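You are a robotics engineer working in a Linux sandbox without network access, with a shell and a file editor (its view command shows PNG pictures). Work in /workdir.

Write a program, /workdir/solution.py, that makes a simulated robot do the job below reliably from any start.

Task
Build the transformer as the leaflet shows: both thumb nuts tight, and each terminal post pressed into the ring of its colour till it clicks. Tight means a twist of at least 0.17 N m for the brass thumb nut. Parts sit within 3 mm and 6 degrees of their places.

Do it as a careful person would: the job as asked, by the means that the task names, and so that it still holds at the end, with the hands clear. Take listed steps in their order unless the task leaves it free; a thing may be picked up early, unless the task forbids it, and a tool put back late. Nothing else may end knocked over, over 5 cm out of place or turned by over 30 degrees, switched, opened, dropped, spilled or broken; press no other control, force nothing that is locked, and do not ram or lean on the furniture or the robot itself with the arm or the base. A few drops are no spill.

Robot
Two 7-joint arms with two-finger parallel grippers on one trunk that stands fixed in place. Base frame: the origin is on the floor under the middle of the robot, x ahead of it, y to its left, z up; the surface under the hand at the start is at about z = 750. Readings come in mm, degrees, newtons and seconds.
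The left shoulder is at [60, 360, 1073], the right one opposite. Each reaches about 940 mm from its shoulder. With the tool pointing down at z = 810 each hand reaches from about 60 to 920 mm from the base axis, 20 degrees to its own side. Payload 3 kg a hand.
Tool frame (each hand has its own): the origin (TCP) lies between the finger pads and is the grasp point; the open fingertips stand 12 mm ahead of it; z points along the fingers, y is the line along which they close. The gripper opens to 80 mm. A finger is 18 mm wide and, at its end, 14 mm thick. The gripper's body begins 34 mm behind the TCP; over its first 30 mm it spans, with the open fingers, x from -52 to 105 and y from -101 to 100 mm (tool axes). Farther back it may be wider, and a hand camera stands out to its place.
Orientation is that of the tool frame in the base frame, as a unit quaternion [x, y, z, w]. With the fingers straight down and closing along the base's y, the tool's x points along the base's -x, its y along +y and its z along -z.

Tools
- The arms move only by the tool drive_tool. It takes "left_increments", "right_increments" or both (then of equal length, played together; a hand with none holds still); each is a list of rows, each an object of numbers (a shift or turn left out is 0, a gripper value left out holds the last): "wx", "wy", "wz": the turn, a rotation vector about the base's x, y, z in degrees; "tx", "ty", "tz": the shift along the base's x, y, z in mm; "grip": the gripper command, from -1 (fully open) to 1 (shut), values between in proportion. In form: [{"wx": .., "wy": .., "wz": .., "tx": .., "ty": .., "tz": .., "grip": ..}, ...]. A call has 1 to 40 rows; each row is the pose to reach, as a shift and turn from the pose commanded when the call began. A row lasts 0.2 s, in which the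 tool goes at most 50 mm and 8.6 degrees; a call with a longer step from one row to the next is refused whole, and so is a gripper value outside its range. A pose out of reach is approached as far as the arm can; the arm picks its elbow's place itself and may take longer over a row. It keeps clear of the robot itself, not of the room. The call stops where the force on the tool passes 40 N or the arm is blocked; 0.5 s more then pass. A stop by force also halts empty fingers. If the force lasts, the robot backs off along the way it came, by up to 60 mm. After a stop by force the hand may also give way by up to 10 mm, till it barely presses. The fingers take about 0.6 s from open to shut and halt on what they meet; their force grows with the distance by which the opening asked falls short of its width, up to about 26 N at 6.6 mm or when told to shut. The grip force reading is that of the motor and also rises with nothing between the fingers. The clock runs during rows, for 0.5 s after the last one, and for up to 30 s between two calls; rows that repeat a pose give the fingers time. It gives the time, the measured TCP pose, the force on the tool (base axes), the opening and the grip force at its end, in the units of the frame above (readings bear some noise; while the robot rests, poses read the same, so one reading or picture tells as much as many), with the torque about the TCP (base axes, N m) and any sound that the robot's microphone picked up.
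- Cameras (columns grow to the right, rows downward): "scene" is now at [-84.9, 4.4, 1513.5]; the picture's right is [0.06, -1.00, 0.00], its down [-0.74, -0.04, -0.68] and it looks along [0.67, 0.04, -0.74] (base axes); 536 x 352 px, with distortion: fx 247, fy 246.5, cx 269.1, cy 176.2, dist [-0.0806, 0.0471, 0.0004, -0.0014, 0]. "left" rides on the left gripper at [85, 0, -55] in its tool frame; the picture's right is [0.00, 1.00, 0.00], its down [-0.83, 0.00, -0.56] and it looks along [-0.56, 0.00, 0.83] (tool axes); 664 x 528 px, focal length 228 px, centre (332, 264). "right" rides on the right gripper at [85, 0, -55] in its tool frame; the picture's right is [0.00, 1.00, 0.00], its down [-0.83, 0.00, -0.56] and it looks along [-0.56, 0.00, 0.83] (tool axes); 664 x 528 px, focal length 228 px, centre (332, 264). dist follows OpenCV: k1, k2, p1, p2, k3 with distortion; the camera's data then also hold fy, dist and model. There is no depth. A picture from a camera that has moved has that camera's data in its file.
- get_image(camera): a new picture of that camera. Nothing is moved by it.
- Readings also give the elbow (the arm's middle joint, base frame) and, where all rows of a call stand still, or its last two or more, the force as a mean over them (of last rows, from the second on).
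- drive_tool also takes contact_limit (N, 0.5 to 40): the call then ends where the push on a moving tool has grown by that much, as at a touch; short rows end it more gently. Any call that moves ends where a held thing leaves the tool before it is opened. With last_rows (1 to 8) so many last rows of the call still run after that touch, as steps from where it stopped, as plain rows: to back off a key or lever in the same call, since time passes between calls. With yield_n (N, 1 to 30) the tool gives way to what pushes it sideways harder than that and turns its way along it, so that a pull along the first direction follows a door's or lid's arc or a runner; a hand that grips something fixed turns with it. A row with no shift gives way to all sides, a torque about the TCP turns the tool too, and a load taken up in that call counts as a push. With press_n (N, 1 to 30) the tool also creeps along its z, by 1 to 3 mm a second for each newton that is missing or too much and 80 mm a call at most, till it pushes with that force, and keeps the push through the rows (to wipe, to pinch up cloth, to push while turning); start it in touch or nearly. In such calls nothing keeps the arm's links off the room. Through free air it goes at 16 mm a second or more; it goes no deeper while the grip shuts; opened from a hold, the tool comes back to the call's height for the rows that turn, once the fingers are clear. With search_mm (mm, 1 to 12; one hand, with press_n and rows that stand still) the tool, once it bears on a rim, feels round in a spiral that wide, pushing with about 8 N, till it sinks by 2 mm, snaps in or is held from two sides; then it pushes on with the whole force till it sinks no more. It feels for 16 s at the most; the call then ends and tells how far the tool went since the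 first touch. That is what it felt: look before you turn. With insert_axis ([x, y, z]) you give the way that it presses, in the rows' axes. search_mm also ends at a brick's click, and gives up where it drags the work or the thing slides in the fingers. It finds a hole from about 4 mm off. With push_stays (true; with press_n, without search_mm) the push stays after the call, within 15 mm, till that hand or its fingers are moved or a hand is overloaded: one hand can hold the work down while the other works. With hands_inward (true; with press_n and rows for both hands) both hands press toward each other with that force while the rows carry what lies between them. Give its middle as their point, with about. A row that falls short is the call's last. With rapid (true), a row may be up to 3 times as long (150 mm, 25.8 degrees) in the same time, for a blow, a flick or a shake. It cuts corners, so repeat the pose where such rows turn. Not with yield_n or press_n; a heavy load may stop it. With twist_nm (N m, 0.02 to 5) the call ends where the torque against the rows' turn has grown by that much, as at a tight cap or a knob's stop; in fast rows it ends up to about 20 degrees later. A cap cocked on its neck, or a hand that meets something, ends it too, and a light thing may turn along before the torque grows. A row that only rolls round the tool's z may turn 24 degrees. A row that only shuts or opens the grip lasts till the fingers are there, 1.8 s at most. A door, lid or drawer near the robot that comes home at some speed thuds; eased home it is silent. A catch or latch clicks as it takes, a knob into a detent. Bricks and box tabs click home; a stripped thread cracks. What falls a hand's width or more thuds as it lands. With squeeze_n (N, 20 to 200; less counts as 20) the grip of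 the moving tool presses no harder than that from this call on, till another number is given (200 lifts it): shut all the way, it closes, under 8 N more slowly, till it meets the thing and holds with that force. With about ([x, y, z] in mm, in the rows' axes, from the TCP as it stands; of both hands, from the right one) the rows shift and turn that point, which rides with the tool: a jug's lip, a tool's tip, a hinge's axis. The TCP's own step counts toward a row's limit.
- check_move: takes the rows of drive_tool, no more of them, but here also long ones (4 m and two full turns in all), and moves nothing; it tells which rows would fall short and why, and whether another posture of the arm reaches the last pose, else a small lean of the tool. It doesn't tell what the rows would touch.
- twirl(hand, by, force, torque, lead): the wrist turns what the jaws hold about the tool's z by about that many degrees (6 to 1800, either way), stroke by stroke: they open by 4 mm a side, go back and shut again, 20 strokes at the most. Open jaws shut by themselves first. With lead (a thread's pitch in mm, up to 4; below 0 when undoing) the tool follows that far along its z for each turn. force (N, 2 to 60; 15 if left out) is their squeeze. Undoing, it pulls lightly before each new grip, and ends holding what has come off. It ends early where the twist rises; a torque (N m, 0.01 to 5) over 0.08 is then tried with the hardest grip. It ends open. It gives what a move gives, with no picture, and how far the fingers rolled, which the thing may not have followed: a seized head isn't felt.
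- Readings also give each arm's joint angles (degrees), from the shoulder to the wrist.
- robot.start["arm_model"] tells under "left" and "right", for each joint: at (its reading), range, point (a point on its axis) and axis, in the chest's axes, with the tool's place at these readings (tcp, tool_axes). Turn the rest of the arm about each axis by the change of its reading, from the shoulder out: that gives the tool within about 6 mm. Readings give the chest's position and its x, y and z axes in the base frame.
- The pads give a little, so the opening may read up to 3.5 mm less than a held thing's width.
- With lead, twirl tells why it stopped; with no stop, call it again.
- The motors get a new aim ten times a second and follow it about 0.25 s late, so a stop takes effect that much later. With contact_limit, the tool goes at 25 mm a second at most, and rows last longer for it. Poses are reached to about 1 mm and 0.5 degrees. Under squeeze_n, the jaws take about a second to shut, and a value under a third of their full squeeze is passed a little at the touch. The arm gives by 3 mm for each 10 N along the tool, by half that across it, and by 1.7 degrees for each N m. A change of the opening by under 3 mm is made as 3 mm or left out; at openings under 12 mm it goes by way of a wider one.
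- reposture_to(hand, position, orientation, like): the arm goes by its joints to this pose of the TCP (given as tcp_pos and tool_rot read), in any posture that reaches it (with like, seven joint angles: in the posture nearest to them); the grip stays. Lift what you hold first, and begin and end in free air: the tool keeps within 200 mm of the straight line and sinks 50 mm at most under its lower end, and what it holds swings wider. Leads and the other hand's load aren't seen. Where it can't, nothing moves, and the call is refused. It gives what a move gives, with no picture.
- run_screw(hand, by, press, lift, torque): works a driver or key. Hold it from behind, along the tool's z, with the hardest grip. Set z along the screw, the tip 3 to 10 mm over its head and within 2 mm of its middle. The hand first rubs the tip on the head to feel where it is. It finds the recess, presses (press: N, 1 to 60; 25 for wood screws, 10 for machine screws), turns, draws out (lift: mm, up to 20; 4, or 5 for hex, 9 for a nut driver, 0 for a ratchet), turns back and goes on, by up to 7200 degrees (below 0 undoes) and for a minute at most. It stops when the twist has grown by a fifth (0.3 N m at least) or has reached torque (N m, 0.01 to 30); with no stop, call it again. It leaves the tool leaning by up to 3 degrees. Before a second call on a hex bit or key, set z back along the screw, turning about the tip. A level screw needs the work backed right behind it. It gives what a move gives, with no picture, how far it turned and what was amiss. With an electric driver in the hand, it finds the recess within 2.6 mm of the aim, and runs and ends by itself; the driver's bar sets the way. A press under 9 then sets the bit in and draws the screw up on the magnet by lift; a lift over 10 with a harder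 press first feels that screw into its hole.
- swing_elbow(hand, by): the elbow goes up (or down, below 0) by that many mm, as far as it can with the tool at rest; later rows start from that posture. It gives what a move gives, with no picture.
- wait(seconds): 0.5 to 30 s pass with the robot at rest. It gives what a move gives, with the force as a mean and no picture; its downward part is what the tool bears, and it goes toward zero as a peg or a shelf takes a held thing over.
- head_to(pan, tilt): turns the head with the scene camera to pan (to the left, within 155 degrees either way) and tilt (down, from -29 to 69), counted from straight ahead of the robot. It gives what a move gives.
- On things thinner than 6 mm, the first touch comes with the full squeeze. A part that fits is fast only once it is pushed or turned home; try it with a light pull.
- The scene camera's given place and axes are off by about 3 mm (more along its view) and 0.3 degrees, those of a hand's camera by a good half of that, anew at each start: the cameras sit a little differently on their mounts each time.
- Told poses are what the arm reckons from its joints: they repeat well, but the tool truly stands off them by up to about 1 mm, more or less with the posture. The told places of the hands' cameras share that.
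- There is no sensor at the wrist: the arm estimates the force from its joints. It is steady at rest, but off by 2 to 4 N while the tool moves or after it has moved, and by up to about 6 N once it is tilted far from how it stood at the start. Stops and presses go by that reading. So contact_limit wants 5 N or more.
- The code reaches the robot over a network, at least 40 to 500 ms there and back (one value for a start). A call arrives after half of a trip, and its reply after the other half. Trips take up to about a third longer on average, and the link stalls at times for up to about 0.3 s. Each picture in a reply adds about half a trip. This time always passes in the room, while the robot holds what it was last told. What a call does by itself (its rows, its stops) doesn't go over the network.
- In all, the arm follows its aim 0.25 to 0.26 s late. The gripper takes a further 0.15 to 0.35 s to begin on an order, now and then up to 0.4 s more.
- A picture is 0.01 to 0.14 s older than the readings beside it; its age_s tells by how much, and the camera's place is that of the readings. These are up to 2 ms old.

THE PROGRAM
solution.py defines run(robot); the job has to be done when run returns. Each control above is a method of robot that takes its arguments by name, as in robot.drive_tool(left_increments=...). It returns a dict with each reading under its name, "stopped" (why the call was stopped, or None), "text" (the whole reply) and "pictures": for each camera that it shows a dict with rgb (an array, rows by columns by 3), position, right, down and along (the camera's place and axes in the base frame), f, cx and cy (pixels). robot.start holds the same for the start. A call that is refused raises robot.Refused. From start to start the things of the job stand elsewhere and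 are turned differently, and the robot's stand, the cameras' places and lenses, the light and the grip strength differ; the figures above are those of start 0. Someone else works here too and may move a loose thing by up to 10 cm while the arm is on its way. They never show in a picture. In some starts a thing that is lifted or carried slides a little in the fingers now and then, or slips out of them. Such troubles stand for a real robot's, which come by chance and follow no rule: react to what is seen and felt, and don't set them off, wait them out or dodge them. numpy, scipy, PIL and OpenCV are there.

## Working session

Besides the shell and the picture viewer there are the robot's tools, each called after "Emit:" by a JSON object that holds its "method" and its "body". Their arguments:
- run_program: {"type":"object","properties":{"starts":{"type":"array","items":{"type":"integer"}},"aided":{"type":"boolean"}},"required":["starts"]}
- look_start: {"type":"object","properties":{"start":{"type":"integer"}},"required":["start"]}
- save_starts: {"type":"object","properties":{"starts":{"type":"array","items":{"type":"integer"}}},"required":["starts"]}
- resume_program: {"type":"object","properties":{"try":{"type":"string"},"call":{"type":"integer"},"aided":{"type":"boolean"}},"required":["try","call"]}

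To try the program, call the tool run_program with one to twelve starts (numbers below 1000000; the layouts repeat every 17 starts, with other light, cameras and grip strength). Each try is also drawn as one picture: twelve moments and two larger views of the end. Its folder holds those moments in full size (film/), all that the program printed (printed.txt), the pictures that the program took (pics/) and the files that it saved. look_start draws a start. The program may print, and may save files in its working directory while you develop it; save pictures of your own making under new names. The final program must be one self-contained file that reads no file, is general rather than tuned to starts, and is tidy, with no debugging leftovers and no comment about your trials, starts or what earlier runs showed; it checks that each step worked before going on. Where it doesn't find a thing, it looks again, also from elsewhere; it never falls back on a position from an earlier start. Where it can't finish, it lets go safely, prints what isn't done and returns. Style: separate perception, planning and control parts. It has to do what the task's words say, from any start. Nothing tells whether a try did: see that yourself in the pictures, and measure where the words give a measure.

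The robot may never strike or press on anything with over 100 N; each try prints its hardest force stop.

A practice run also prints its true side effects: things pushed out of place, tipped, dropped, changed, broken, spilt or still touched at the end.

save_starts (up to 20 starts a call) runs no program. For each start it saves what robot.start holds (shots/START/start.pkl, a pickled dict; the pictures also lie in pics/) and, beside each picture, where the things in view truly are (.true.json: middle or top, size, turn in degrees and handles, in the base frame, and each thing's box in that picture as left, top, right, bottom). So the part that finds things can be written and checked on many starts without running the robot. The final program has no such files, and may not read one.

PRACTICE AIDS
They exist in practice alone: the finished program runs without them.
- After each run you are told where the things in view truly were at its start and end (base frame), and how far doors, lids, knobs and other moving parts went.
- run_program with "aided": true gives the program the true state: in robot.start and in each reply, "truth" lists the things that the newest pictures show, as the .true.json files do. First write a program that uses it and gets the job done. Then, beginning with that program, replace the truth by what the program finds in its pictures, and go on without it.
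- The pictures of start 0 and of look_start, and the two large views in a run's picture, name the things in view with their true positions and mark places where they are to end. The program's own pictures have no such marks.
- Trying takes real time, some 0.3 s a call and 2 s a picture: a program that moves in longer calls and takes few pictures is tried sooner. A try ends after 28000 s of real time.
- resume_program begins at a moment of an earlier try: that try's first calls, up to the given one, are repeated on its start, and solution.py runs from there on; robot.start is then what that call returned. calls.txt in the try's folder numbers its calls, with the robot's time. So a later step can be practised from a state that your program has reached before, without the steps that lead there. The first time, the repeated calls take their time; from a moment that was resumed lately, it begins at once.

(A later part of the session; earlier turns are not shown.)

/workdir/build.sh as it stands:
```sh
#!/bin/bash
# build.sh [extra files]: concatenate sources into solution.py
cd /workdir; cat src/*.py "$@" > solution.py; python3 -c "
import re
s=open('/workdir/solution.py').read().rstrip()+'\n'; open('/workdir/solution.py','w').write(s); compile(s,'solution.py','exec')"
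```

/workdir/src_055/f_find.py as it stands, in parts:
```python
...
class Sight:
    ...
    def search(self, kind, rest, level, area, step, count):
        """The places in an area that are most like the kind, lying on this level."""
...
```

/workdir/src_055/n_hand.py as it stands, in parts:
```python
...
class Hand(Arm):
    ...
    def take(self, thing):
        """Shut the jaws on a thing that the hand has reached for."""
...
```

```bash
cd /workdir; cat src/g_body.py; cat src/h_plan.py
```

```text
# ----------------------------------------------------------------------------
# Planning: what the arm reaches and what the hand clears
# ----------------------------------------------------------------------------

UPPER_ARM, FOREARM, FOREARM_KINK, WRIST_OFFSET, HAND_LENGTH = 326.6, 392.8, 12.1, 88.0, 207.2
WRIST_BULGE, WRIST_RADIUS = 75.0, 82.0
FULL_OPENING, PAD_MIDDLE, FINGERTIP, PALM = 80.0, 3.5, 12.0, 34.0


def square_to(vector, axis):
    vector = vector - axis * (vector @ axis)
    return vector / max(norm(vector), 1e-9)


class Posture:
    """How an arm (side 1: left, -1: right) stands, elbow up, with its tool at a pose. Two balls
    stand for its wrist, as the forearm bulges to one side there."""

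    def __init__(self, side, tool):
        self.shoulder = shoulder = np.array([60.0, side * 360.0, 1073.0])
        axis = tool[:3, 2]
        self.wrist = flange = tool[:3, 3] - HAND_LENGTH * axis
        for _ in range(4):
            self.stretch = norm(self.wrist - shoulder)
            along = (self.wrist - shoulder) / self.stretch
            cosine = (self.stretch ** 2 + FOREARM ** 2 - UPPER_ARM ** 2) / (2 * self.stretch * FOREARM)
            rise = np.arccos(min(cosine, 1.0)) + np.radians(FOREARM_KINK)
            back = square_to(UP, along) * np.sin(rise) - along * np.cos(rise)
            offset = square_to(back, axis)
            self.wrist = flange + WRIST_OFFSET * offset
        self.balls = np.array([self.wrist, self.wrist + WRIST_BULGE * np.cross(axis, offset)])
        self.bend = angle_between(back, -axis)
        self.crossing = -side * flange[1]
        self.roll = wrap(side * heading(offset @ tool[:3, :3]) + 45) - 45
        self.yaw = 180 + heading(flange - shoulder) + side * self.roll

    def swivel(self, elbow):
        """By how many degrees an elbow has swung aside from straight up."""
        along = (self.wrist - self.shoulder) / norm(self.wrist - self.shoulder)
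        return angle_between(square_to(elbow - self.shoulder, along), square_to(UP, along))

    @property
    def strain(self):
        """0 well within the arm's range, rising toward its limits and infinite beyond."""
        rooms = np.array([(714 - self.stretch) / 35, (self.stretch - 280) / 50, self.bend / 37,
                          (118 - self.roll) / 20, (self.roll + 205) / 60, (300 - self.crossing) / 150])
        return np.inf if rooms.min() < 0 else float(25 * np.sum(np.maximum(1 - rooms, 0) ** 2))


def solid(xs, ys, zs, margin, pitch=0.0):
    """A box in tool axes, as its frame, its half sizes and the room that it wants."""
    corners = box_corners(xs, ys, zs)
    return pose(corners.mean(axis=0), turn("y", pitch)), np.ptp(corners, axis=0) / 2, margin


@functools.lru_cache(None)
def hand_solids(opening):
    """Six boxes for the body, camera and wrist, then three for each finger."""
    solids = [solid((-20, 20), (-95, 95), (-44, -PALM), 2.5), solid((-22, 22), (-102, 102), (-112, -42), 4),
              solid((-52, -20), (-19, 19), (-85, -44), 3), solid((79, 106), (-14, 14), (-80, -54), 4, -34),
              solid((26, 89), (-12, 12), (-92, -80), 1, -23), solid((-48, 48), (-48, 48), (-270, -112), 12)]
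    for side in (-1, 1):
        for near, far, zs in ((0, 14, (-6, FINGERTIP)), (2, 21, (-20, -6)), (4, 28, (-PALM, -20))):
            solids.append(solid((-9, 9), (side * (opening / 2 + near), side * (opening / 2 + far)), zs, 1.2))
    frames, halves, margins = map(np.array, zip(*solids))
    corners = np.array([apply(frame, half * box_corners(*[(-1, 1)] * 3)) for frame, half in zip(frames, halves)])
    return frames, halves, margins, corners


def clearances(tool, opening, balls, points):
    """The spare room (mm) between the hand and these points, and between it and the bench."""
    frames, halves, margins, corners = hand_solids(round(opening))
    lowest = apply(tool, corners)[..., 2].min(axis=1) - TABLE
    bench = min(lowest[:6].min() - 2, lowest[6:].min() + 2, balls[:, 2].min() - TABLE - WRIST_RADIUS)
    local = apply(inverse(tool), points)
    local = local[np.all(abs(local - (25, 0, -125)) < (120, 135, 170), axis=1)]
    outside = np.maximum(abs((local - frames[:, None, :3, 3]) @ frames[:, :3, :3]) - halves[:, None], 0)
    hand = np.min(np.sqrt(np.min(np.sum(outside ** 2, axis=2), axis=1, initial=900)) - margins)
    return min(hand, np.min(cdist(points, balls), initial=1e3) - WRIST_RADIUS), bench


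def gap_to(shape, frame, points):
    """How near these points come to the box round a shape; below 0, how deep they lie in it."""
    local = apply(inverse(frame), points)
    beyond = np.maximum(shape.corners.min(axis=0) - local, local - shape.corners.max(axis=0))
    return float(np.min(norm(np.maximum(beyond, 0), axis=1) + np.minimum(beyond.max(axis=1), 0), initial=1e3))


def curtain(thing):
    """Points from the rim of an overhanging thing down to the bench, which keep a hand from under it."""
    rim = apply(thing.frame, thing.kind.shape.prisms[0].rims.points[::3])
    return np.vstack([rim - drop * UP for drop in np.arange(16, rim[:, 2].max() - TABLE, 16)])


def surfaces(things):
    return np.vstack([np.zeros((0, 3))] + [apply(thing.frame, thing.kind.shape.surface) for thing in things]
                     + [curtain(thing) for thing in things if thing.kind in (YOKE, BOARD) and thing.seat is not None])


def near(points, centre, radius):
    return points[np.sum((points[:, :2] - centre[:2]) ** 2, axis=1) < radius ** 2]


def pose_cost(side, tool, opening, points):
    """How awkward a pose is for an arm; infinite if it is out of reach or hits something."""
    posture = Posture(side, tool)
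    strain = posture.strain
    if strain == np.inf:
        return np.inf
    room, bench = clearances(tool, opening, posture.balls, points)
    return np.inf if min(room, bench) < 0 else strain + 0.6 * max(6 - room, 0) ** 2


def sweep(side, start, end):
    """Poses from start to end, turning the way round that the wrist allows."""
    ends = []
    for tool in (start, end):
        yaw, roll, lean = Rotation.from_matrix(tool[:3, :3] @ turn("x", 180)).as_euler("ZXY", degrees=True)
        expected = Posture(side, tool).yaw
        ends.append(np.r_[tool[:3, 3], expected + wrap(yaw - expected), lean, roll])
    change = ends[1] - ends[0]
    count = int(max(norm(change[:2]) / 20, norm(change[3:]) / 4)) + 1
    return [pose(step[:3], hand_down(*step[3:])) for step in np.linspace(*ends, count + 1)[1:]]


def bare_detour(start, end, radius, points):
    """A spot to go by, so that a carried thing is over other things as little as may be."""
    spots = level_grid(np.arange(380.0, 800, 30), np.arange(-420.0, 421, 30), 0)[..., :2].reshape(-1, 2)
    spots = np.vstack([(start + end) / 2, spots])
    tree, costs = KDTree(points[:, :2]), 0
    for fixed in (start, end):
        way = spots[:, None] + np.linspace(0, 1, 24)[:, None] * (fixed - spots)[:, None]
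        costs += norm(fixed - spots, axis=1) * (1 + 6 * np.mean(tree.query(way)[0] < radius + 12, axis=1))
    return spots[np.argmin(costs)]


def routes(side, start, end, opening, points, load=None):
    """Ways that lead up from start, across and to above end, clear of the points; the best first.
    A load, (shape, hold), is carried low, and over the bare bench where there is a choice."""
    def in_reach(tool):
        posture = Posture(side, tool)
        return posture.stretch < 716 and posture.crossing < 300

    def at(tool, height):
        return raised(tool, height - tool[2, 3])

    def floor(tool):
        close = near(points, tool[:3, 3], 330)
        for height in np.arange(TABLE + 45, TABLE + 350, 15):
            lifted = at(tool, height)
            room, bench = clearances(lifted, opening, Posture(side, lifted).balls, close)
            if load:
                room = min(room, gap_to(load[0], lifted @ load[1], close))
                bench = min(bench, apply(lifted @ load[1], load[0].corners)[:, 2].min() - TABLE)
            if room > 10 and bench > 30:
                return height
        return np.inf

    def upright(tool):
        return pose(tool[:3, 3], hand_down(180))

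    near_by = pose((480, side * 200, start[2, 3]), hand_down(180))
    detours = [[], [near_by], [upright(start)], [upright(end)], [upright(start), near_by, upright(end)]]
    if load:
        halfway = sweep(side, start, end)
        spot = bare_detour(start[:2, 3], end[:2, 3], min(load[0].radius, 40), points)
        detours.insert(0, [pose((*spot, start[2, 3]), halfway[len(halfway) // 2][:3, :3])])
    for detour in detours:
        stops = [start] + detour + [end]
        tools = [start] + [tool for one, other in zip(stops, stops[1:]) for tool in sweep(side, one, other)]
        heights = ndimage.maximum_filter1d([floor(tool) for tool in tools], 3)
        heights = np.minimum(np.maximum.accumulate(heights), np.maximum.accumulate(heights[::-1])[::-1])
        heights[[0, -1]] = np.maximum(heights[[0, -1]], (start[2, 3], end[2, 3]))
        steps = np.arange(len(tools))
        heights = np.max(heights - (30 if load else 12) * abs(steps - steps[:, None]), axis=1)
        if heights.max() < np.inf and all(in_reach(at(*stop)) for stop in zip(tools[1:], heights[1:])):
            way = [at(*stop) for stop in zip(tools, heights)]
            yield way[:-1:2] + way[-1:]


# ----------------------------------------------------------------------------
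# Planning: the leaflet's steps, and how to get each part to its seat
# ----------------------------------------------------------------------------

PAD_HEIGHTS = {COPPER_COIL: 21.0, TAPED_COIL: 15.0, YOKE: 10.5, SLEEVE: 11.5, NUT: 11.5}
POST_LEAN, POST_DEPTH = 50.0, 5.0
BALANCED, TOUCH_GAP, SLIDE_LENGTHS = 20.0, 4.0, range(0, 241, 15)


class Grip:
    """A way to take a thing as it lies. The hand's yaw is counted from the thing's own, and
    along is how far off its middle it is taken. A skew or roll of the hand is one that the
    thing follows as the jaws shut. Gap is the room on either side of it in the open jaws, and
    lift keeps them higher than usual. Tool and laying are the tool's poses over the thing's base,
    to take it and to set it down."""

    def __init__(self, kind, rest, yaw, lean=0.0, skew=0.0, roll=0.0, along=0.0, gap=7.0, lift=0.0):
        corners = apply(rest.pose, kind.shape.corners)
        jaws = direction(yaw + 90)
        across = corners @ jaws
        self.yaw, self.lean, self.skew, self.roll, self.along, self.gap = yaw, lean, skew, roll, along, gap
        self.width = float(np.ptp(across))
        square, rotation = hand_down(yaw, lean), hand_down(yaw + skew, lean, roll)
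        between_pads = np.clip(corners, (-25, -25, 0), (25, 25, rest.top))
        self.opening = min(2 * gap + np.ptp(between_pads @ rotation[:, 1]), FULL_OPENING)
        lowest = 1.5 + abs(rotation[2]) @ (9, (self.opening / 2 + 14), FINGERTIP - PAD_MIDDLE)
        height = max(lowest, PAD_HEIGHTS.get(kind, 0) * rest.upright) + lift
        pads = jaws * (across.max() + across.min()) / 2 + along * direction(yaw % 180) + height * UP
        self.tool = pose(pads - PAD_MIDDLE * rotation[:, 2], rotation)
        self.laying = pose(pads - PAD_MIDDLE * square[:, 2], square)
        self.hold = inverse(self.laying) @ rest.pose
        self.bite = rest.top - height + abs(rotation[2]) @ (9, -self.width / 2, FINGERTIP - PAD_MIDDLE)
        self.cost = (abs(lean) * (0.5 if lean > 0 else 0.25) + 0.6 * abs(skew) + 2 * abs(roll) + 0.7 * (7 - gap) ** 2
                     + (0.5 if kind.large else 4) * min(abs(along), BALANCED) + 20 * lift)

    def on(self, thing):
        return thing.base @ self.tool

    def slides(self, base, bearing):
        """The ways to slide a long thing at a bearing from its length, as lists of (tool, base)."""
        for swing in (0, -15, 15, -35, 35):
            spots = [base @ flat(*(self.along, 0, 0) + np.sign(self.along) * length * direction(bearing), swing * min(length / 75, 1))
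                     for length in SLIDE_LENGTHS]
            yield 0.2 * abs(swing), [(spot @ flat(-self.along, 0, 0, 0) @ self.tool,
                                      spot @ flat(0, 0, 0, self.skew) @ flat(-self.along, 0, 0, 0)) for spot in spots]


class Touch:
    """A way to slide a long thing where there is no room for the jaws: the shut fingertips bear
    on its top and draw it along, and its far end trails behind them."""

    def __init__(self, rest, yaw, lean, along):
        rotation = hand_down(yaw, lean)
        self.along, self.opening, self.cost = along, 0.0, 45 + 0.25 * abs(lean) - 0.3 * abs(along)
        tip = (9 * np.sign(lean) * (abs(lean) > 10), 0, FINGERTIP)
        self.tool = pose((along, 0, rest.top + TOUCH_GAP) - rotation @ tip, rotation)

    def on(self, thing):
        base = thing.base
        top = near(surfaces([thing]), apply(base, (self.along, 0, 0)), 18)[:, 2].max()
        return raised(base @ self.tool, top - base[2, 3] - thing.rest.top)

    def slides(self, base, bearing):
        way, trail = np.sign(self.along) * direction(bearing), []
        if abs(bearing) < 90 and way @ self.tool[:3, 2] < 0.06:
            for length in SLIDE_LENGTHS:
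                lag = 2 * np.degrees(np.arctan(np.tan(np.radians(bearing / 2)) * np.exp(-length / (abs(self.along) + 80))))
                trail.append((base @ shifted(self.tool, length * way),
                              base @ flat(*(self.along, 0, 0) + length * way, bearing - lag) @ flat(-self.along, 0, 0, 0)))
            yield 0, trail


@functools.lru_cache(None)
def fitting_grips(kind, rest):
    """The grips from which a thing can go straight to its seat."""
    if kind in POSTS.values():
        return [] if rest.level else [Grip(kind, rest, 180, -POST_LEAN)]
    if not rest.upright:
        return []
    yaws = range(0, 360, {1: 15, 90: 90}.get(rest.period, 180))
    return [Grip(kind, rest, yaw, along=along, gap=gap) for yaw in yaws for gap in (7, 4, 2)
            for along in ((0, -10, 10) if kind in (YOKE, BOARD) else (0,))]


@functools.lru_cache(None)
def moving_grips(kind, rest):
    """All grips by which a thing can be lifted or dragged."""
    if kind in (YOKE, BOARD):
        yaws, skews, alongs = (0, 180), (0, -10, 10), (0, -BALANCED, BALANCED, -60, 60, -78, 78)
    else:
        yaws, skews = (range(0, 360, 15), (0,)) if rest.period == 1 else (range(0, 360, 90), (0, -15, 15, -28, 28))
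        alongs = (0, -4, 4)
    ways = itertools.product(yaws, (0, -15, 15, -22, -30, 28, -42, -50), skews, (0, -6, 6, -12, 12), alongs, (7, 3))
    grips = [grip for grip in (Grip(kind, rest, *way) for way in ways) if grip.bite > 4]
    if kind is BOARD:
        grips += [Grip(kind, rest, yaw, gap=4, lift=2) for yaw in yaws]
    if kind in POSTS.values() and not rest.level:
        for grip in grips:
            grip.cost += 40 * (grip.yaw % 180 != 0)
    return grips


@functools.lru_cache(None)
def touches(rest):
    return [Touch(rest, *way) for way in itertools.product(range(0, 360, 20), (0, -10, -20, 15, -32, -45), (-79, 79, -60, 60, -35, 35))]
< truncated lines 286-336 >
...go."""
        if self.on_board:
            return self.entry - POST_DEPTH
        return max(self.height, LIMB_TOP + 3.5 - PALM - hold[2, 3]) if self.on_limb else self.height

    def tool(self, support, hold, yaw, height):
        return support @ flat(self.x, 0, height, yaw) @ inverse(hold)

    def yaws(self, hold):
        """The turns of the part at which the hand may put it on."""
        if self.on_limb:
            return [yaw for yaw in range(0, 360, 90) if self.tool(np.eye(4), hold, yaw, 0)[0, 0] * self.x > 0.9 * LIMB_X]
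        return {YOKE: (0, 180), BOARD: (0,)}.get(self.kind, range(0, 360, 15))

    def pressing(self, support, yaw, above):
        """The pose at which the fingertips are this far above the part when it is home."""
        return support @ pose((self.x, 0, self.height + self.kind.height + FINGERTIP + above), hand_down(yaw))


def leaflet_seats():
    """Steps 2 to 9 of the leaflet, in their order."""
    seats, height = [], 28.0
    for kind, xs, entry in ([(kind, (-LIMB_X, LIMB_X), LIMB_TOP) for kind in (SPACER, COPPER_COIL, SPACER, TAPED_COIL)]
                            + [(YOKE, (0,), ROD_TOP), (SLEEVE, (-ROD_X, ROD_X), ROD_TOP),
                               (BOARD, (0,), ROD_TOP), (NUT, (-ROD_X, ROD_X), ROD_TOP)]):
        seats += [Seat(kind, x, height, entry) for x in xs]
        height = LIMB_TOP if kind is TAPED_COIL else height + kind.height
    return seats


class Plan:
    """One arm takes a thing by a grip, and then does one of three things: puts it on its
    seat, sets it down at `spot`, or drags it through the poses `trail`."""

    def __init__(self, cost, side, thing, grip, spot=None, trail=None):
        self.cost, self.side, self.thing, self.grip = cost, side, thing, grip
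        self.spot, self.trail = spot, trail

    @property
    def stops(self):
        return self.trail or [(self.grip.on(self.thing), self.thing.base)]

    def swept(self):
        """Points of the hand and of the thing, wherever the plan has them on the bench."""
        hand = hand_solids(round(self.grip.opening))[3].reshape(-1, 3)
        return [points for tool, base in self.stops for points in (apply(tool, hand), surfaces([self.thing.at(base)]))]

    def room(self, points):
        """How much room these points leave to the hand and to the thing."""
        return min(min(clearances(tool, self.grip.opening, Posture(self.side, tool).balls, points)[0],
                       gap_to(self.thing.kind.shape, base @ self.thing.rest.pose, points) - 5) for tool, base in self.stops)


def cheapest(plans):
    return min((plan for plan in plans if plan and plan.cost < np.inf), key=lambda plan: plan.cost, default=None)


class Planner:
    """Plans for one thing and one seat, with all else standing where it is."""

    def __init__(self, world, thing, seat, ignored=()):
        self.world, self.thing, self.seat = world, thing, seat
        self.points = world.obstacles([thing, *ignored])
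        self.seatings = {}

    def picks(self, thing, grips, limit=np.inf):
        """The plans to pick a thing up that work, best first."""
        plans, points = [], np.vstack([near(self.points, thing.middle, 400), surfaces([thing])])
        for grip in sorted(grips, key=lambda grip: grip.cost):
            if len(plans) >= limit and grip.cost > sorted(plan.cost for plan in plans)[limit - 1]:
                break
            tool = grip.on(thing)
            for side in (1, -1):
                cost = pose_cost(side, tool, grip.opening, points)
                if cost < np.inf and Posture(side, raised(tool, 80)).stretch < 716:
                    plans.append(Plan(cost + grip.cost + self.world.wariness(side, tool), side, thing, grip))
        return sorted(plans, key=lambda plan: plan.cost)

    def seating(self, side, hold, width):
        """The cost of the best way for this arm to seat the part so held, and its turn."""
        seat, support = self.seat, self.world.support(self.seat)
        points = near(self.points, support[:3, 3], 400)

        def cost(yaw):
            tool = seat.tool(support, hold, yaw, seat.lowest(hold))
            if Posture(side, raised(tool, 90)).stretch > 716:
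                return np.inf
            ease = abs(Posture(side, tool).roll + 20) / 6 if seat.kind in (SLEEVE, NUT) else 0
            return pose_cost(side, tool, width + 7, points[:0] if seat.on_limb else points) + ease + self.world.wariness(side, tool)

        return min(((cost(yaw), yaw) for yaw in seat.yaws(hold)), default=(np.inf, None))

    def pressing(self):
        """The arm and the yaw of its hand that suit best to press the part home."""
        seat, support = self.seat, self.world.support(self.seat)

        def cost(way):
            tool = seat.pressing(support, way[1], seat.entry - seat.height + 35)
            return min(Posture(way[0], tool).strain, 200) + self.world.wariness(way[0], tool) + 10 * (way[0] != seat.side)

        return min(itertools.product((1, -1), [180 * (seat.x < 0)] if seat.on_limb else [0, 180]), key=cost)

    def direct(self, thing):
        plans = self.picks(thing, fitting_grips(thing.kind, thing.rest))
        for plan in plans:
            key = plan.side, plan.grip.yaw * (thing.rest.period > 1), plan.grip.along
            if key not in self.seatings:
                self.seatings[key] = self.seating(plan.side, plan.grip.hold, plan.grip.width)
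            plan.cost += self.seatings[key][0]
        return cheapest(plans)

    def spots(self, side, grip, avoid=()):
        """(cost, base) of free spots where this arm can set the thing down, roomiest first."""
        thing, bench = self.thing, self.world.bench
        grid = level_grid(np.arange(390.0, 640, 25), np.arange(-425.0, 426, 25), TABLE).reshape(-1, 3)
        standing = np.vstack([self.points[::3]] + list(avoid))
        room = np.minimum(KDTree(standing[:, :2]).query(grid[:, :2])[0], bench.room_at(grid))
        room -= thing.kind.shape.radius * (0.6 if thing.kind in (YOKE, BOARD) else 1)
        costs = (0.5 * np.maximum(75 - room, 0) + 0.02 * norm(grid - thing.middle, axis=1)
                 + 0.04 * norm(grid - self.world.core.middle, axis=1))
        taken = []
        for index in np.argsort(costs):
            if room[index] < 15 or any(norm(grid[index] - other) < 55 for other in taken):
                continue
            taken.append(grid[index])
            points = near(standing, grid[index], 400), near(self.points, grid[index], 400)
            for yaw in range(0, 360, 15):
                base = flat(*grid[index], yaw)
                if gap_to(thing.kind.shape, base @ thing.rest.pose, points[0]) > 12:
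                    cost = pose_cost(side, base @ grip.laying, grip.opening, points[1])
                    if cost < np.inf:
                        yield costs[index] + cost + self.world.wariness(side, base @ grip.laying), base
            yield None

    def free_spot(self, side, grip):
        """The nearest good spot to put the thing out of the hand; else where it was taken from."""
        spots = filter(None, itertools.islice(self.spots(side, grip), 120))
        return min(spots, key=lambda spot: spot[0], default=(0, self.thing.base))[1]

    def onward(self, thing):
        """The best next pick of a thing: the one for its seat, or one that tips it over."""
        if misturned(thing.kind, thing.rest.pose) < 45:
            return self.direct(thing)
        return cheapest(self.picks(thing, tipping_grips(thing.kind, thing.rest), 1))

    def transfer(self, grips, rate, avoid=()):
        """Set the thing down at a free spot. rate(thing) gives the cost of what is then left to do."""
        thing = self.thing
        for pick in self.picks(thing, grips, 3)[:3]:
            best, tried = None, 0
            for spot in self.spots(pick.side, pick.grip, avoid):
                if spot is None:
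                    tried += 1
                    if tried >= 25 or tried >= 3 and best:
                        break
                elif not best or pick.cost + spot[0] + 40 < best.cost:
                    cost = pick.cost + spot[0] + 40 + rate(thing.at(spot[1]))
                    best = cheapest([best, Plan(cost, pick.side, thing, pick.grip, spot=spot[1])])
            if best:
                return best
        return None

    def lifting_grips(self, off_middle=BALANCED):
        return [grip for grip in moving_grips(self.thing.kind, self.thing.rest) if abs(grip.along) <= off_middle]

    def trails(self, thing, bearings):
        """The plans that slide a long thing by one of its ends, in a line at one of these
        bearings from its length, as far as each can go."""
        points, lying = near(self.points, thing.middle, 600), inverse(thing.base) @ thing.frame
        least_gap = min(5.0, gap_to(thing.kind.shape, thing.frame, points) - 0.5)

        def works(pick, tool, base):
            return (gap_to(thing.kind.shape, base @ lying, points) >= least_gap
                    and pose_cost(pick.side, tool, pick.grip.opening, points) < np.inf)

        choices = [moving_grips(thing.kind, thing.rest)] + [touches(thing.rest)] * int(thing.base[2, 3] < TABLE + 6)
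        for grips, end in itertools.product(choices, (1, -1)):
            picks = self.picks(thing, [grip for grip in grips if grip.along * end > BALANCED], 4)
            for pick, bearing in itertools.product({pick.side: pick for pick in picks[::-1]}.values(), bearings):
                for cost, trail in pick.grip.slides(thing.base, bearing):
                    trail = list(itertools.takewhile(lambda stop: works(pick, *stop), trail))
                    yield Plan(pick.cost + cost + 0.1 * abs(wrap(bearing, 180)) + 60, pick.side, thing, pick.grip, trail=trail)

    def drag(self, thing):
        """Slide a long thing till its middle can be got at."""
        balanced = [grip for grip in moving_grips(thing.kind, thing.rest)
                    if abs(grip.along) <= BALANCED and grip.gap > 5 and grip.cost < 24 and not grip.skew]
        best = None
        for plan in sorted(self.trails(thing, range(-60, 61, 15)), key=lambda plan: plan.cost):
            for count in range(len(plan.trail), 2, -3):
                if best and plan.cost + count > best.cost:
                    continue
                after = cheapest(self.picks(thing.at(plan.trail[count - 1][1]), balanced, 1))
                if not after:
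                    break
                best = cheapest([best, Plan(plan.cost + count + after.cost, plan.side, thing, plan.grip, trail=plan.trail[:count])])
        return best

    def shove(self):
        """Push a long thing by one end, so that it can then be dragged by the other."""
        thing, openings = self.thing, []
        grips = [grip for grip in moving_grips(thing.kind, thing.rest) if grip.gap > 5 and not grip.skew]
        for plan in self.trails(thing, range(120, 241, 20)):
            if len(plan.trail) > 1:
                other_end = [grip for grip in grips if grip.along * np.sign(plan.grip.along) < -70]
                after = cheapest(self.picks(thing.at(plan.trail[-1][1]), other_end, 1))
                if after:
                    openings.append((plan.cost + after.cost, plan))
        plans = (plan for _, plan in sorted(openings, key=lambda opening: opening[0])[:5])
        return next((plan for plan in plans if self.drag(thing.at(plan.trail[-1][1]))), None)

    def best(self):
        def onward_cost(moved):
            return getattr(self.onward(moved), "cost", np.inf)

        thing, plan = self.thing, None
        if misturned(thing.kind, thing.rest.pose) >= 45:
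            plan = self.transfer(tipping_grips(thing.kind, thing.rest), lambda moved: 0)
        elif not thing.perched:
            plan = self.direct(thing)
        if not plan or plan.spot is None and plan.cost > 45:
            plan = cheapest([plan, self.transfer(self.lifting_grips(), onward_cost)])
        if not plan and thing.kind in (YOKE, BOARD):
            plan = self.drag(thing) or self.shove()
        if not plan and thing.kind is BOARD:
            plan = self.transfer(self.lifting_grips(60), onward_cost)
        return plan


def make_room(world, thing, seat, movable):
    """The plan that sets aside one of the movable things that keep this thing from its seat."""
    wish = Planner(world, thing, seat, movable).best()
    if not wish:
        return None
    rooms = {other: wish.room(surfaces([other])) for other in movable}
    planners = (Planner(world, other, seat) for other in sorted(movable, key=rooms.get) if rooms[other] < 18)
    return next(filter(None, (planner.transfer(planner.lifting_grips(), lambda moved: 0, wish.swept()) for planner in planners)), None)


def shift_core(world, thing, seat):
    """The plan that slides the core, by the part on top of it, out of the way to a thing."""
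    built = world.built()
    handle = max((part for part in built if part.kind.large), key=lambda part: part.frame[2, 3])
    wish = handle is not world.core and Planner(world, thing, seat, built).best()
    if not wish:
        return None
    tower, others, core = surfaces(built), world.obstacles(built), world.core.frame
    least_gap = min(5.0, gap_to(CORE.shape, core, others) - 0.5)

    def works(pick, shift):
        return (abs(core[1, 3] + shift[1]) < 170 and core[0, 3] + shift[0] > 500
                and gap_to(CORE.shape, shifted(core, shift), others) >= least_gap
                and pose_cost(pick.side, shifted(pick.grip.on(handle), shift), pick.grip.opening, others) < np.inf)

    plans = []
    picks = Planner(world, handle, seat).picks(handle, fitting_grips(handle.kind, handle.rest), 3)[:3]
    for pick, bearing in itertools.product(picks, range(0, 360, 30)):
        trail = []
        for shift in itertools.takewhile(functools.partial(works, pick), np.outer(SLIDE_LENGTHS, direction(bearing))):
            trail.append((shifted(pick.grip.on(handle), shift), shifted(handle.base, shift)))
            if len(trail) > 2 and wish.room(tower + shift) > 12:
                plans.append(Plan(pick.cost + norm(shift * (1.5, 1, 0)) / 4, pick.side, handle, pick.grip, trail=trail))
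                break
    return cheapest(plans)


def next_move(world, things, seat):
    """The plan that brings one of these things nearer to the seat. Where none can be got at, it is
    the plan that sets another part aside, a small one if that will do, or else shifts the core."""
    plan = cheapest(Planner(world, thing, seat).direct(thing) for thing in things if not thing.perched)
    if not plan or plan.cost > 45:
        plan = cheapest(Planner(world, thing, seat).best() for thing in things)
    for spared, thing in itertools.product(((RACK, YOKE, BOARD), (RACK,)), things):
        plan = plan or make_room(world, thing, seat, [other for other in world.loose() if other is not thing and other.kind not in spared])
    return plan or cheapest(shift_core(world, thing, seat) for thing in things if not thing.perched)
```

```bash
cd /workdir; ./build.sh; n=$(grep -n 'ADVANCE.*black post' runs/059_start1838/log.txt | head -1 | cut -d: -f1); sed -n "$((n-4)),$((n+50))p" runs/059_start1838/log.txt | cut -c1-260; sed -n 405,436p runs/058_start1838/calls.txt | tr '\n' ';'
```

```text
  #421 t995 l 9r  [604.   16.5 960.1] F [-0.4  0.8  0.9] op 80.0 J 28 23 4 104 -2 53 34 
  #422 image left
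 core True q0.89 [644.6  16.6 750. ] -97.7
 rings ['black', 'red', 'yellow', 'green', 'blue']
ADVANCE after #422 the black post
  #424 t1002 l 28r  [ 469.4  520.5 1069.9] F [-1.3  0.8  1.9] op 80.0 J -2 -19 -18 139 -6 60 -16 
TAKE right black post [ 789.2 -151.1  750. ] -130.6 yaw0 l15 s0 r0 a0 g7 
  #426 t1008 r 26r  [ 789.2 -151.1  820.7] F [-0.6  0.5 -2.3] op 28.8 J 13 50 3 84 12 34 -44 
  #427 image right
 follow black post 50 True q0.76 [ 790.7 -150.8  750. ] -133.3 rest0
  #428 t1010 r 2r  [ 790.7 -151.8  795.9] F [-1.3  2.1  1.8] op 28.8 J 13 53 2 82 12 32 -42 
  #429 t1011 r 6r {'contact_limit': 14.0} [ 790.4 -151.9  765.1] F [-2.   3.8 -0.8] op 28.8 J 13 57 2 81 12 30 -42 
 settled err [ 0.3 -0.4 -0.3] off [0. 0. 0.]
  #430 t1012 r 1r  [ 790.5 -151.9  765.3] F [-1.1  3.  -1.1] op 13.7 J 13 57 2 81 12 30 -42 
DOWN [515. 100. 750.] 150.0
  #432 t1018 r 18r  [515.  100.9 795.9] F [-0.9  1.6 -2.8] op 13.7 J 74 44 -28 107 7 32 77 
  #433 t1020 r 6r {'contact_limit': 14.0} [515.3 100.4 765.9] F [-1.6  2.8 -2.4] op 13.7 J 73 47 -26 105 8 29 78 
  #434 t1021 r 1r  [515.3 100.3 765.9] F [-1.7  3.  -2.3] op 28.7 J 73 47 -26 105 8 29 78 
  #435 t1022 r 4r  [514.5  99.9 821.2] F [-2.2  2.6 -0.2] op 28.7 J 75 40 -29 108 6 34 78 
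  #436 image right
 follow black post 50 True q0.63 [520.3 102.8 750. ] -29.3 rest0
ADVANCE after #436 the black post
TAKE right black post [520.3 102.8 750. ] -29.3 yaw180 l0 s0 r0 a0 g7 
  #438 t1024 r 4r  [520.3 103.1 819. ] F [-0.5  1.9 -3.3] op 28.7 J 61 39 -17 103 16 40 65 
  #439 image right
 follow black post 50 True q0.69 [514.7 105.7 750. ] -29.4 rest1
ADVANCE after #439 the black post
  #441 t1032 r 29r  [ 470.3 -519.5 1070.4] F [-0.1  2.3 -0.4] op 28.7 J 28 -26 -45 138 -20 63 -5 
TAKE left black post [514.7 105.7 750. ] -29.4 yaw75 l-50 s0.0 r0.0 a0.0 g7.0 
  #443 t1037 l 20r  [512.5 103.6 821.5] F [-1.3  1.5  1.9] op 28.6 J 42 26 0 128 -72 54 -33 
  #444 image left
 follow black post 50 True q0.80 [517.7 104.5 750. ] 150.3 rest0
ADVANCE after #444 the black post
TAKE left black post [517.7 104.5 750. ] 150.3 yaw180 l-50.0 s0.0 r0.0 a0.0 g7.0 
  #446 t1043 l 22r  [514.1 104.7 900.1] F [-2.4  1.3 -0.1] op 28.6 J 25 29 -9 108 38 85 30 
  #447 t1047 l 16r  [514.9 105.6 820.7] F [0.2 2.  1.3] op 28.6 J 92 38 -54 138 163 32 47 
  #448 t1048 l swing_elbow {'by': 200} [515.1 106.1 820.8] F [0.1 2.4 0. ] op 28.6 J 90 36 -53 137 163 31 45 
  #449 image left
 follow black post 50 True q0.86 [517.8 104.1 750. ] 148.1 rest0
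  #450 t1049 l 2r  [516.  105.4 796.5] F [-2.6  3.   1.1] op 28.6 J 88 40 -50 137 164 35 44 
  #451 t1051 l 6r {'contact_limit': 14.0} [516.1 105.4 766.5] F [-1.   1.2  1. ] op 28.6 J 101 60 -57 137 164 43 66 
 settled err [ 0.5 -0.2  0.4] off [0. 0. 0.]
  #452 t1052 l 1r  [515.9 105.1 766.4] F [-0.8  1.2  0.2] op 13.7 J 101 60 -57 137 164 43 66 
OVER x-44.0 yaw0
  #453 t1055 l 9r  [ 516.5  105.5 1099.8] F [-1.6  1.2 -1.5] op 13.7 J 152 32 -118 144 94 19 107 
  #454 t1061 l reposture_to {'position': [470.0, 520.0, 1070.0], 'like': [0.0, 10.0, 0.0, 120.0, 0.0, 60.0, -45.0], 'orientation': [6.123233995736766e-17, 1.0, 6.123233995736766e-17, 3.749399456654644e-33]} [ 470.8  519.9 1070.2] F [0.8 1.6 0.8] op 13.7 J -22 
  #456 t1067 l 23r  [651.9  70.1 970.3] F [-1.4  0.   0.2] op 13.7 J -35 42 61 109 6 41 -86 
  #457 t1069 l swing_elbow {'by': 200} [651.7  69.2 969.9] F [-0.4  2.1  0.8] op 13.7 J 3 25 18 106 43 51 -108 
  #458 image left
 hold q0.72 [ 1.   0.4 15.8] d[0.3 0.4 0.5] [-0.1 -0.   0. ]
 core True q0.93 [645.1  17.2 750. ] -97.7
  #459 t1070 l 4r  [651.7  70.6 922. ] F [-0.2  1.2  2.8] op 13.7 J 2 29 18 106 44 47 -111 
  #460 t1072 l 3r {'contact_limit': 14.0} [650.9  70.9 909.9] F [-0.9  0.   0.8] op 13.7 J 2 30 18 107 44 46 -112 
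  #461 t1073 l 1r  [652.   70.5 915.5] F [-1.2  0.2  0.2] op 13.7 J 2 30 18 106 44 47 -112 
  #462 t1074 l 2r {'contact_limit': 14.0} [652.2  70.4 909.6] F [-2.1  1.   3.1] op 13.7 J 2 31 18 106 44 46 -112 
405 975.6 s drive_tool;406 976.4 s drive_tool;407 977.7 s drive_tool;408 978.1 s check_move;409 980.8 s drive_tool;410 980.9 s get_image;411 982.3 s check_move;412 988.6 s drive_tool;413 988.7 s check_move;414 995.0 s drive_tool;415 995.0 s get_image;416 996.2 s drive_tool;417 997.9 s drive_tool;418 999.1 s drive_tool;419 999.9 s check_move;420 1004.1 s drive_tool;421 1005.8 s drive_tool;422 1006.8 s drive_tool;423 1008.1 s drive_tool;424 1008.1 s get_image;425 1008.5 s check_move;426 1015.1 s drive_tool;427 1015.2 s check_move;428 1021.0 s drive_tool;429 1023.1 s drive_tool;430 1023.1 s get_image;431 1024.3 s drive_tool;432 1026.0 s drive_tool;433 1027.0 s drive_tool;434 1028.0 s check_move;435 1029.2 s check_move;436 1029.6 s check_move;
```

```bash
cd /workdir; cat > t93.py <<'E'
import re,glob,collections
n=0;tot=0;hist=collections.Counter()
for f in sorted(glob.glob('runs/04[5-9]_*/log.txt')+glob.glob('runs/05[0-9]_*/log.txt')):
    L=open(f).read().split('\n'); tot+=1; take=''; seen=set(); out=[]
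    for i,l in enumerate(L):
        if l.startswith('TAKE'): take=l
        m=re.search(r' J (-?\d+) (-?\d+) (-?\d+) (-?\d+) (-?\d+) (-?\d+) (-?\d+)',l)
        if m:
            j=list(map(int,m.groups()))
            if abs(j[4])>115 and i//40 not in seen and (take,) not in seen:
                seen.add((take,)); tr=[x[8:60] for x in L[i:i+25] if x.startswith('TROUBLE')]
                out.append(f'{f[5:18]} {take[5:75]} J{j} {tr[:2]}')
    for o in out: print(o)
    n+=bool(out)
print(n,tot)
E
python3 t93.py | cut -c1-230 | tail -60
```

```text
049_start1795 left black post [540.2  99.1 750. ] 146.0 yaw180 l-50.0 s0.0 r0.0 a0.0 J[54, 25, -23, 132, 164, 27, 21] []
049_start1795 left red post [569.3 124.4 750. ] 120.8 yaw180 l-50.0 s0.0 r0.0 a0.0 g J[41, 26, -19, 131, 122, 39, 34] []
052_start1796 right yellow post [ 519.1 -401.1  750. ] 140.0 yaw180 l-50.0 s0.0 r0.0 J[8, 15, -6, 147, -125, 37, -18] []
052_start1796 right blue post [ 558.5 -287.5  750. ] 152.3 yaw180 l-50.0 s0.0 r0.0 a J[14, 19, 0, 140, -121, 36, -24] []
052_start1797 right nut [ 536.6 -378.8  750. ] -64.8 yaw90 l-50 s0.0 r0.0 a0.0 g7.0  J[-13, 16, 7, 145, 136, 34, 16] []
052_start1797 right red post [ 513.2 -197.   750. ] -150.9 yaw180 l-50.0 s0.0 r0.0 a J[22, 21, -4, 141, 135, 31, 19] []
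052_start1797 right green post [ 515.4 -200.7  750. ] -150.0 yaw180 l-50.0 s0.0 r0.0 J[48, 23, -28, 143, 144, 38, 25] []
052_start1797 right blue post [ 487.8 -516.3  750. ] -153.8 yaw180 l-50.0 s0.0 r0.0  J[8, 24, -36, 146, 116, 55, 23] []
052_start1798 right black post [ 555.2 -370.4  750. ] 173.4 yaw180 l-50.0 s0.0 r0.0  J[-22, 22, 19, 140, -157, 32, -19] ['the right hand met something 11 mm short of its aim']
052_start1799 left yellow post [ 440.2 -122.6  750. ] 164.0 yaw180 l-50.0 s0.0 r0.0  J[46, 34, 10, 119, -118, 37, -35] []
052_start1800 right green post [ 525.8 -114.4  750. ] -157.3 yaw180 l-50.0 s0.0 r0.0 J[-4, 24, 29, 136, -163, 29, -23] []
052_start1800 right blue post [ 551.4 -232.1  750. ] -144.1 yaw180 l-50.0 s0.0 r0.0  J[-2, 20, 14, 138, 146, 28, 10] []
052_start1801 right black post [ 626.6 -396.3  750. ] 136.8 yaw180 l-50.0 s0.0 r0.0  J[14, 30, -13, 127, -119, 30, -23] []
053_start1805 left red post [612.5  48.9 750. ] 120.8 yaw180 l-50.0 s0.0 r0.0 a0.0 g J[32, 32, -4, 117, 121, 29, 36] []
053_start1805 right green post [ 538.4 -148.6  750. ] 165.6 yaw180 l-50.0 s0.0 r0.0  J[59, 29, -29, 133, -122, 27, -12] []
053_start1806 right blue post [512.1 -32.1 750. ] -104.8 yaw180 l-50.0 s0.0 r0.0 a0. J[19, 34, 12, 125, 117, 32, 20] []
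053_start1807 right red post [ 515.1 -177.9  750. ] -126.3 yaw180 l-50.0 s0.0 r0.0 a J[-7, 19, 23, 141, 129, 30, 14] []
053_start1807 right blue post [ 611.6 -411.4  750. ] 170.5 yaw180 l-50.0 s0.0 r0.0 a J[-35, 27, 27, 131, -164, 27, -24] []
053_start1808 right black post [ 571.1 -167.   750. ] 67.7 yaw0 l-42 s-28 r0 a0 g7  J[26, 24, -3, 129, 137, 19, 29] []
053_start1808 right red post [ 545.  -303.6  750. ] 176.6 yaw180 l-50.0 s0.0 r0.0 a0 J[31, 22, -21, 140, -157, 28, -1] []
053_start1809 right green post [ 749.6 -446.4  750. ] -166.8 yaw180 l-50.0 s0.0 r0.0 J[6, 41, -13, 104, 128, 23, 45] []
053_start1809 right blue post [517.4 -25.6 750. ] -106.7 yaw180 l-50.0 s0.0 r0.0 a0. J[10, 28, 23, 128, 116, 26, 24] []
053_start1810 right yellow post [516.  -75.7 750. ] -119.4 yaw180 l-50.0 s0.0 r0.0 a J[16, 23, 13, 133, 132, 28, 18] []
053_start1811 right yellow post [492.4 -75.2 750. ] -105.4 yaw180 l-50.0 s0.0 r0.0 a J[12, 31, 14, 132, 116, 34, 16] []
053_start1811 right blue post [ 489.9 -123.2  750. ] 167.4 yaw180 l-50.0 s0.0 r0.0 a J[19, 29, 17, 138, -117, 49, -22] []
053_start1812 right yellow post [ 564.9 -100.4  750. ] 164.5 yaw180 l-50.0 s0.0 r0.0 J[14, 36, 19, 126, -118, 47, -31] []
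055_start1803 right blue post [522.5 -65.8 750. ] -174.5 yaw180 l-50.0 s0.0 r0.0 a0. J[29, 23, 6, 133, -131, 32, -27] []
056_start1813 right yellow post [ 519.1 -399.3  750. ] 142.4 yaw180 l-50.0 s0.0 r0.0 J[7, 15, -6, 147, -128, 36, -17] []
056_start1813 right blue post [ 558.1 -285.7  750. ] 153.6 yaw180 l-50.0 s0.0 r0.0 a J[13, 19, 0, 140, -123, 36, -23] []
056_start1814 right green post [ 514.3 -199.   750. ] -152.7 yaw180 l-50.0 s0.0 r0.0 J[7, 21, 10, 140, 144, 27, 11] []
056_start1814 right blue post [ 489.4 -517.1  750. ] -156.8 yaw180 l-50.0 s0.0 r0.0  J[-2, 28, -26, 144, 118, 54, 20] ['the right arm was stopped: stopped in row 11 (right ']
056_start1817 right green post [ 524.7 -115.1  750. ] -159.5 yaw180 l-50.0 s0.0 r0.0 J[11, 22, 16, 136, -164, 28, -15] []
056_start1817 right blue post [ 550.5 -231.9  750. ] -142.6 yaw180 l-50.0 s0.0 r0.0  J[-4, 20, 15, 139, 143, 29, 12] []
056_start1818 right black post [ 624.5 -396.2  750. ] 136.7 yaw180 l-50.0 s0.0 r0.0  J[16, 30, -16, 126, -119, 29, -22] []
056_start1818 right blue post [566.8   0.5 750. ] -121.6 yaw180 l-50.0 s0.0 r0.0 a0. J[22, 32, 13, 117, 134, 20, 23] []
056_start1820 right blue post [521.9 -65.4 750. ] -174.5 yaw180 l-50.0 s0.0 r0.0 a0. J[27, 23, 8, 133, -132, 32, -26] []
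056_start1822 right green post [ 536.9 -148.1  750. ] 165.5 yaw180 l-50.0 s0.0 r0.0  J[49, 27, -20, 134, -122, 30, -17] []
056_start1823 right blue post [514.  -31.6 750. ] -104.5 yaw180 l-50.0 s0.0 r0.0 a0. J[26, 29, 6, 128, 119, 33, 24] []
056_start1824 right red post [ 516.4 -176.5  750. ] -128.6 yaw180 l-50.0 s0.0 r0.0 a J[-8, 20, 25, 141, 133, 29, 12] []
056_start1824 right green post [ 567.8 -146.8  750. ] 164.6 yaw180 l-50.0 s0.0 r0.0  J[25, 28, 2, 130, -119, 36, -26] []
056_start1824 right blue post [ 613.1 -411.1  750. ] 170.6 yaw180 l-50.0 s0.0 r0.0 a J[-38, 28, 30, 130, -164, 26, -26] []
056_start1825 right black post [ 571.2 -165.7  750. ] 73.8 yaw0 l-42 s-28 r0 a0 g7  J[22, 24, 0, 129, 128, 20, 32] []
056_start1825 right red post [ 545.4 -302.1  750. ] 177.5 yaw180 l-50.0 s0.0 r0.0 a0 J[30, 23, -20, 140, -152, 27, -3] []
057_start1826 right green post [ 748.3 -447.   750. ] -167.7 yaw180 l-50.0 s0.0 r0.0 J[3, 40, -10, 104, 128, 22, 44] []
057_start1826 right blue post [516.7 -98.7 750. ] -179.6 yaw180 l-50.0 s0.0 r0.0 a0. J[24, 21, 9, 137, -130, 35, -26] []
057_start1829 right red post [ 661.9 -106.4  750. ] 1.0 yaw45 l-50 s0.0 r0.0 a0.0 g7 J[-6, 41, 31, 107, 135, 10, 12] []
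057_start1829 right yellow post [565.1 -97.2 750. ] 165.3 yaw180 l-50.0 s0.0 r0.0 a0 J[24, 35, 9, 125, -116, 42, -29] []
057_start1829 right green post [568.  -51.8 750. ] -120.2 yaw180 l-50.0 s0.0 r0.0 a0 J[17, 29, 13, 123, 127, 24, 24] []
057_start1830 right yellow post [ 518.9 -397.5  750. ] 141.2 yaw180 l-50.0 s0.0 r0.0 J[5, 15, -4, 147, -126, 36, -18] []
057_start1830 right blue post [ 557.5 -283.8  750. ] 150.3 yaw180 l-50.0 s0.0 r0.0 a J[10, 19, 4, 140, -118, 38, -24] []
057_start1831 right yellow post [ 545.6 -307.2  750. ] -147.0 yaw180 l-50.0 s0.0 r0. J[8, 17, -5, 143, 135, 35, 19] []
057_start1831 right blue post [ 488.6 -516.5  750. ] -153.2 yaw180 l-50.0 s0.0 r0.0  J[-10, 27, -18, 143, 117, 51, 18] []
057_start1833 right blue post [ 610.8 -314.2  750. ] 148.0 yaw180 l-50.0 s0.0 r0.0 a J[61, 40, -54, 126, -119, 10, -6] []
057_start1834 right green post [ 526.5 -115.6  750. ] -162.0 yaw180 l-50.0 s0.0 r0.0 J[35, 21, -6, 135, -164, 26, -6] []
057_start1834 right blue post [ 553.4 -232.8  750. ] -145.0 yaw180 l-50.0 s0.0 r0.0  J[4, 20, 8, 139, 146, 29, 13] []
057_start1836 right yellow post [490.5   0.  750. ] -179.9 yaw180 l-50.0 s0.0 r0.0 a J[39, 34, 7, 126, -117, 41, -27] []
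057_start1837 right blue post [521.4 -65.1 750. ] -177.0 yaw180 l-50.0 s0.0 r0.0 a0. J[14, 25, 21, 134, -129, 38, -31] []
059_start1838 left black post [517.7 104.5 750. ] 150.3 yaw180 l-50.0 s0.0 r0.0 a0.0 J[92, 38, -54, 138, 163, 32, 47] []
059_start1838 left yellow post [490.8  24.4 750. ] 179.8 yaw180 l-50.0 s0.0 r0.0 a0. J[48, 28, -6, 130, -119, 34, -24] []
64 83
```

```bash
cd /workdir; python3 - <<'E'
import pickle,glob
f=sorted(glob.glob('shots/*/start.pkl'))[0]
s=pickle.load(open(f,'rb'))
m=s['arm_model']['left']
print(m.keys() if isinstance(m,dict) else type(m))
for k,v in m.items():
    if isinstance(v,list) and v and isinstance(v[0],dict):
        for j in v: print(j)
    else: print(k,v)
E
grep -n 'def hand_down' -A8 src/a_geom.py; grep -n 'def wariness' -A8 src/*.py; grep -n 'def tipping_grips' -B22 -A16 src/h_plan.py
```

```text
dict_keys(['at', 'range', 'point', 'axis', 'slides', 'tcp', 'tool_axes'])
at [9.05, -21.95, 8.9, 138.49, 3.75, 63.34, 15.69]
range [[-164.0, 164.0], [-99.0, 99.0], [-164.0, 164.0], [6.0, 174.0], [-164.0, 164.0], [-33.0, 179.0], [-209.0, 119.0]]
point [[60.0, 360.0, 0.0], [60.0, 360.0, 0.0], [-56.6, 378.6, 293.1], [16.0, 354.1, 323.6], [380.5, 246.4, 224.4], [380.5, 246.4, 224.4], [465.1, 222.7, 117.2]]
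axis [[0.0, 0.0, -1.0], [0.1573, 0.9875, 0.0], [0.3691, -0.0588, -0.9275], [0.2972, 0.9531, 0.0578], [-0.86, 0.2409, 0.4498], [0.2694, 0.963, -0.0006], [0.0014, 0.0003, 1.0]]
slides [False, False, False, False, False, False, False]
tcp [464.9, 222.7, 17.2]
tool_axes [[-1.0, -0.001, 0.0014], [-0.001, 1.0, -0.0003], [-0.0014, -0.0003, -1.0]]
85:def hand_down(yaw, lean=0.0, roll=0.0):
86-    """Tool axes, fingers down, with the camera on the side of the heading yaw. A lean
87-    above 0 tips the hand over toward its camera; a roll tips it along its jaws."""
88-    return turn("z", yaw) @ turn("x", roll) @ turn("y", lean) @ turn("x", 180.0)
89-
90-
src/fz_world.py:34:    def wariness(self, side, tool):
src/fz_world.py-35-        """A cost for poses like those at which this arm has run into trouble."""
src/fz_world.py-36-        return sum(25 * np.exp(-norm(np.divide(distance(tool, other), (60, 25))) ** 2)
src/fz_world.py-37-                   for arm, other in self.mishaps if arm == side)
src/fz_world.py-38-
src/fz_world.py-39-    def support(self, seat):
src/fz_world.py-40-        return (self.board if seat.on_board else self.core).frame
src/fz_world.py-41-
src/fz_world.py-42-    def move_core(self, frame):
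93-    ways = itertools.product(yaws, (0, -15, 15, -22, -30, 28, -42, -50), skews, (0, -6, 6, -12, 12), alongs, (7, 3))
94-    grips = [grip for grip in (Grip(kind, rest, *way) for way in ways) if grip.bite > 4]
95-    if kind is BOARD:
96-        grips += [Grip(kind, rest, yaw, gap=4, lift=2) for yaw in yaws]
97-    if kind in POSTS.values() and not rest.level:
98-        for grip in grips:
99-            grip.cost += 40 * (grip.yaw % 180 != 0)
100-    return grips
101-
102-
103-@functools.lru_cache(None)
104-def touches(rest):
105-    return [Touch(rest, *way) for way in itertools.product(range(0, 360, 20), (0, -10, -20, 15, -32, -45), (-79, 79, -60, 60, -35, 35))]
106-
107-
108-def misturned(kind, frame):
109-    """By how many degrees a thing would have to be tipped before a fitting grip can take it."""
110-    tilt = angle_between(frame[:3, 2], UP)
111-    return abs(tilt - 90) if kind in POSTS.values() else tilt if kind is NUT else min(tilt, 180 - tilt)
112-
113-
114-@functools.lru_cache(None)
115:def tipping_grips(kind, rest):
116-    """The grips that take a thing with the hand leant one way, to set it down with the hand
117-    leant the other way, so that it comes to lie on its next side."""
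118-    grips = []
119-    for yaw, leans in itertools.product(range(0, 360, 15 if rest.period == 1 else 90), ((-50, 28), (28, -50))):
120-        grip = Grip(kind, rest, yaw, leans[0])
121-        tool = pose(rotation=hand_down(yaw, leans[1]))
122-        corners = apply(tool @ grip.hold, kind.shape.corners)
123-        if grip.bite > 4 and misturned(kind, tool @ grip.hold) < misturned(kind, rest.pose) - 60:
124-            lowest = min(corners[:, 2].min(), apply(tool, hand_solids(round(grip.opening))[3])[..., 2].min() - 2.5)
125-            grip.laying = shifted(tool, -np.r_[corners.mean(axis=0)[:2], lowest])
126-            grips.append(grip)
127-    return grips
128-
129-
130-class Seat:
131-    """Where a part belongs, in the axes of the core (for a post: of the board), and the
```

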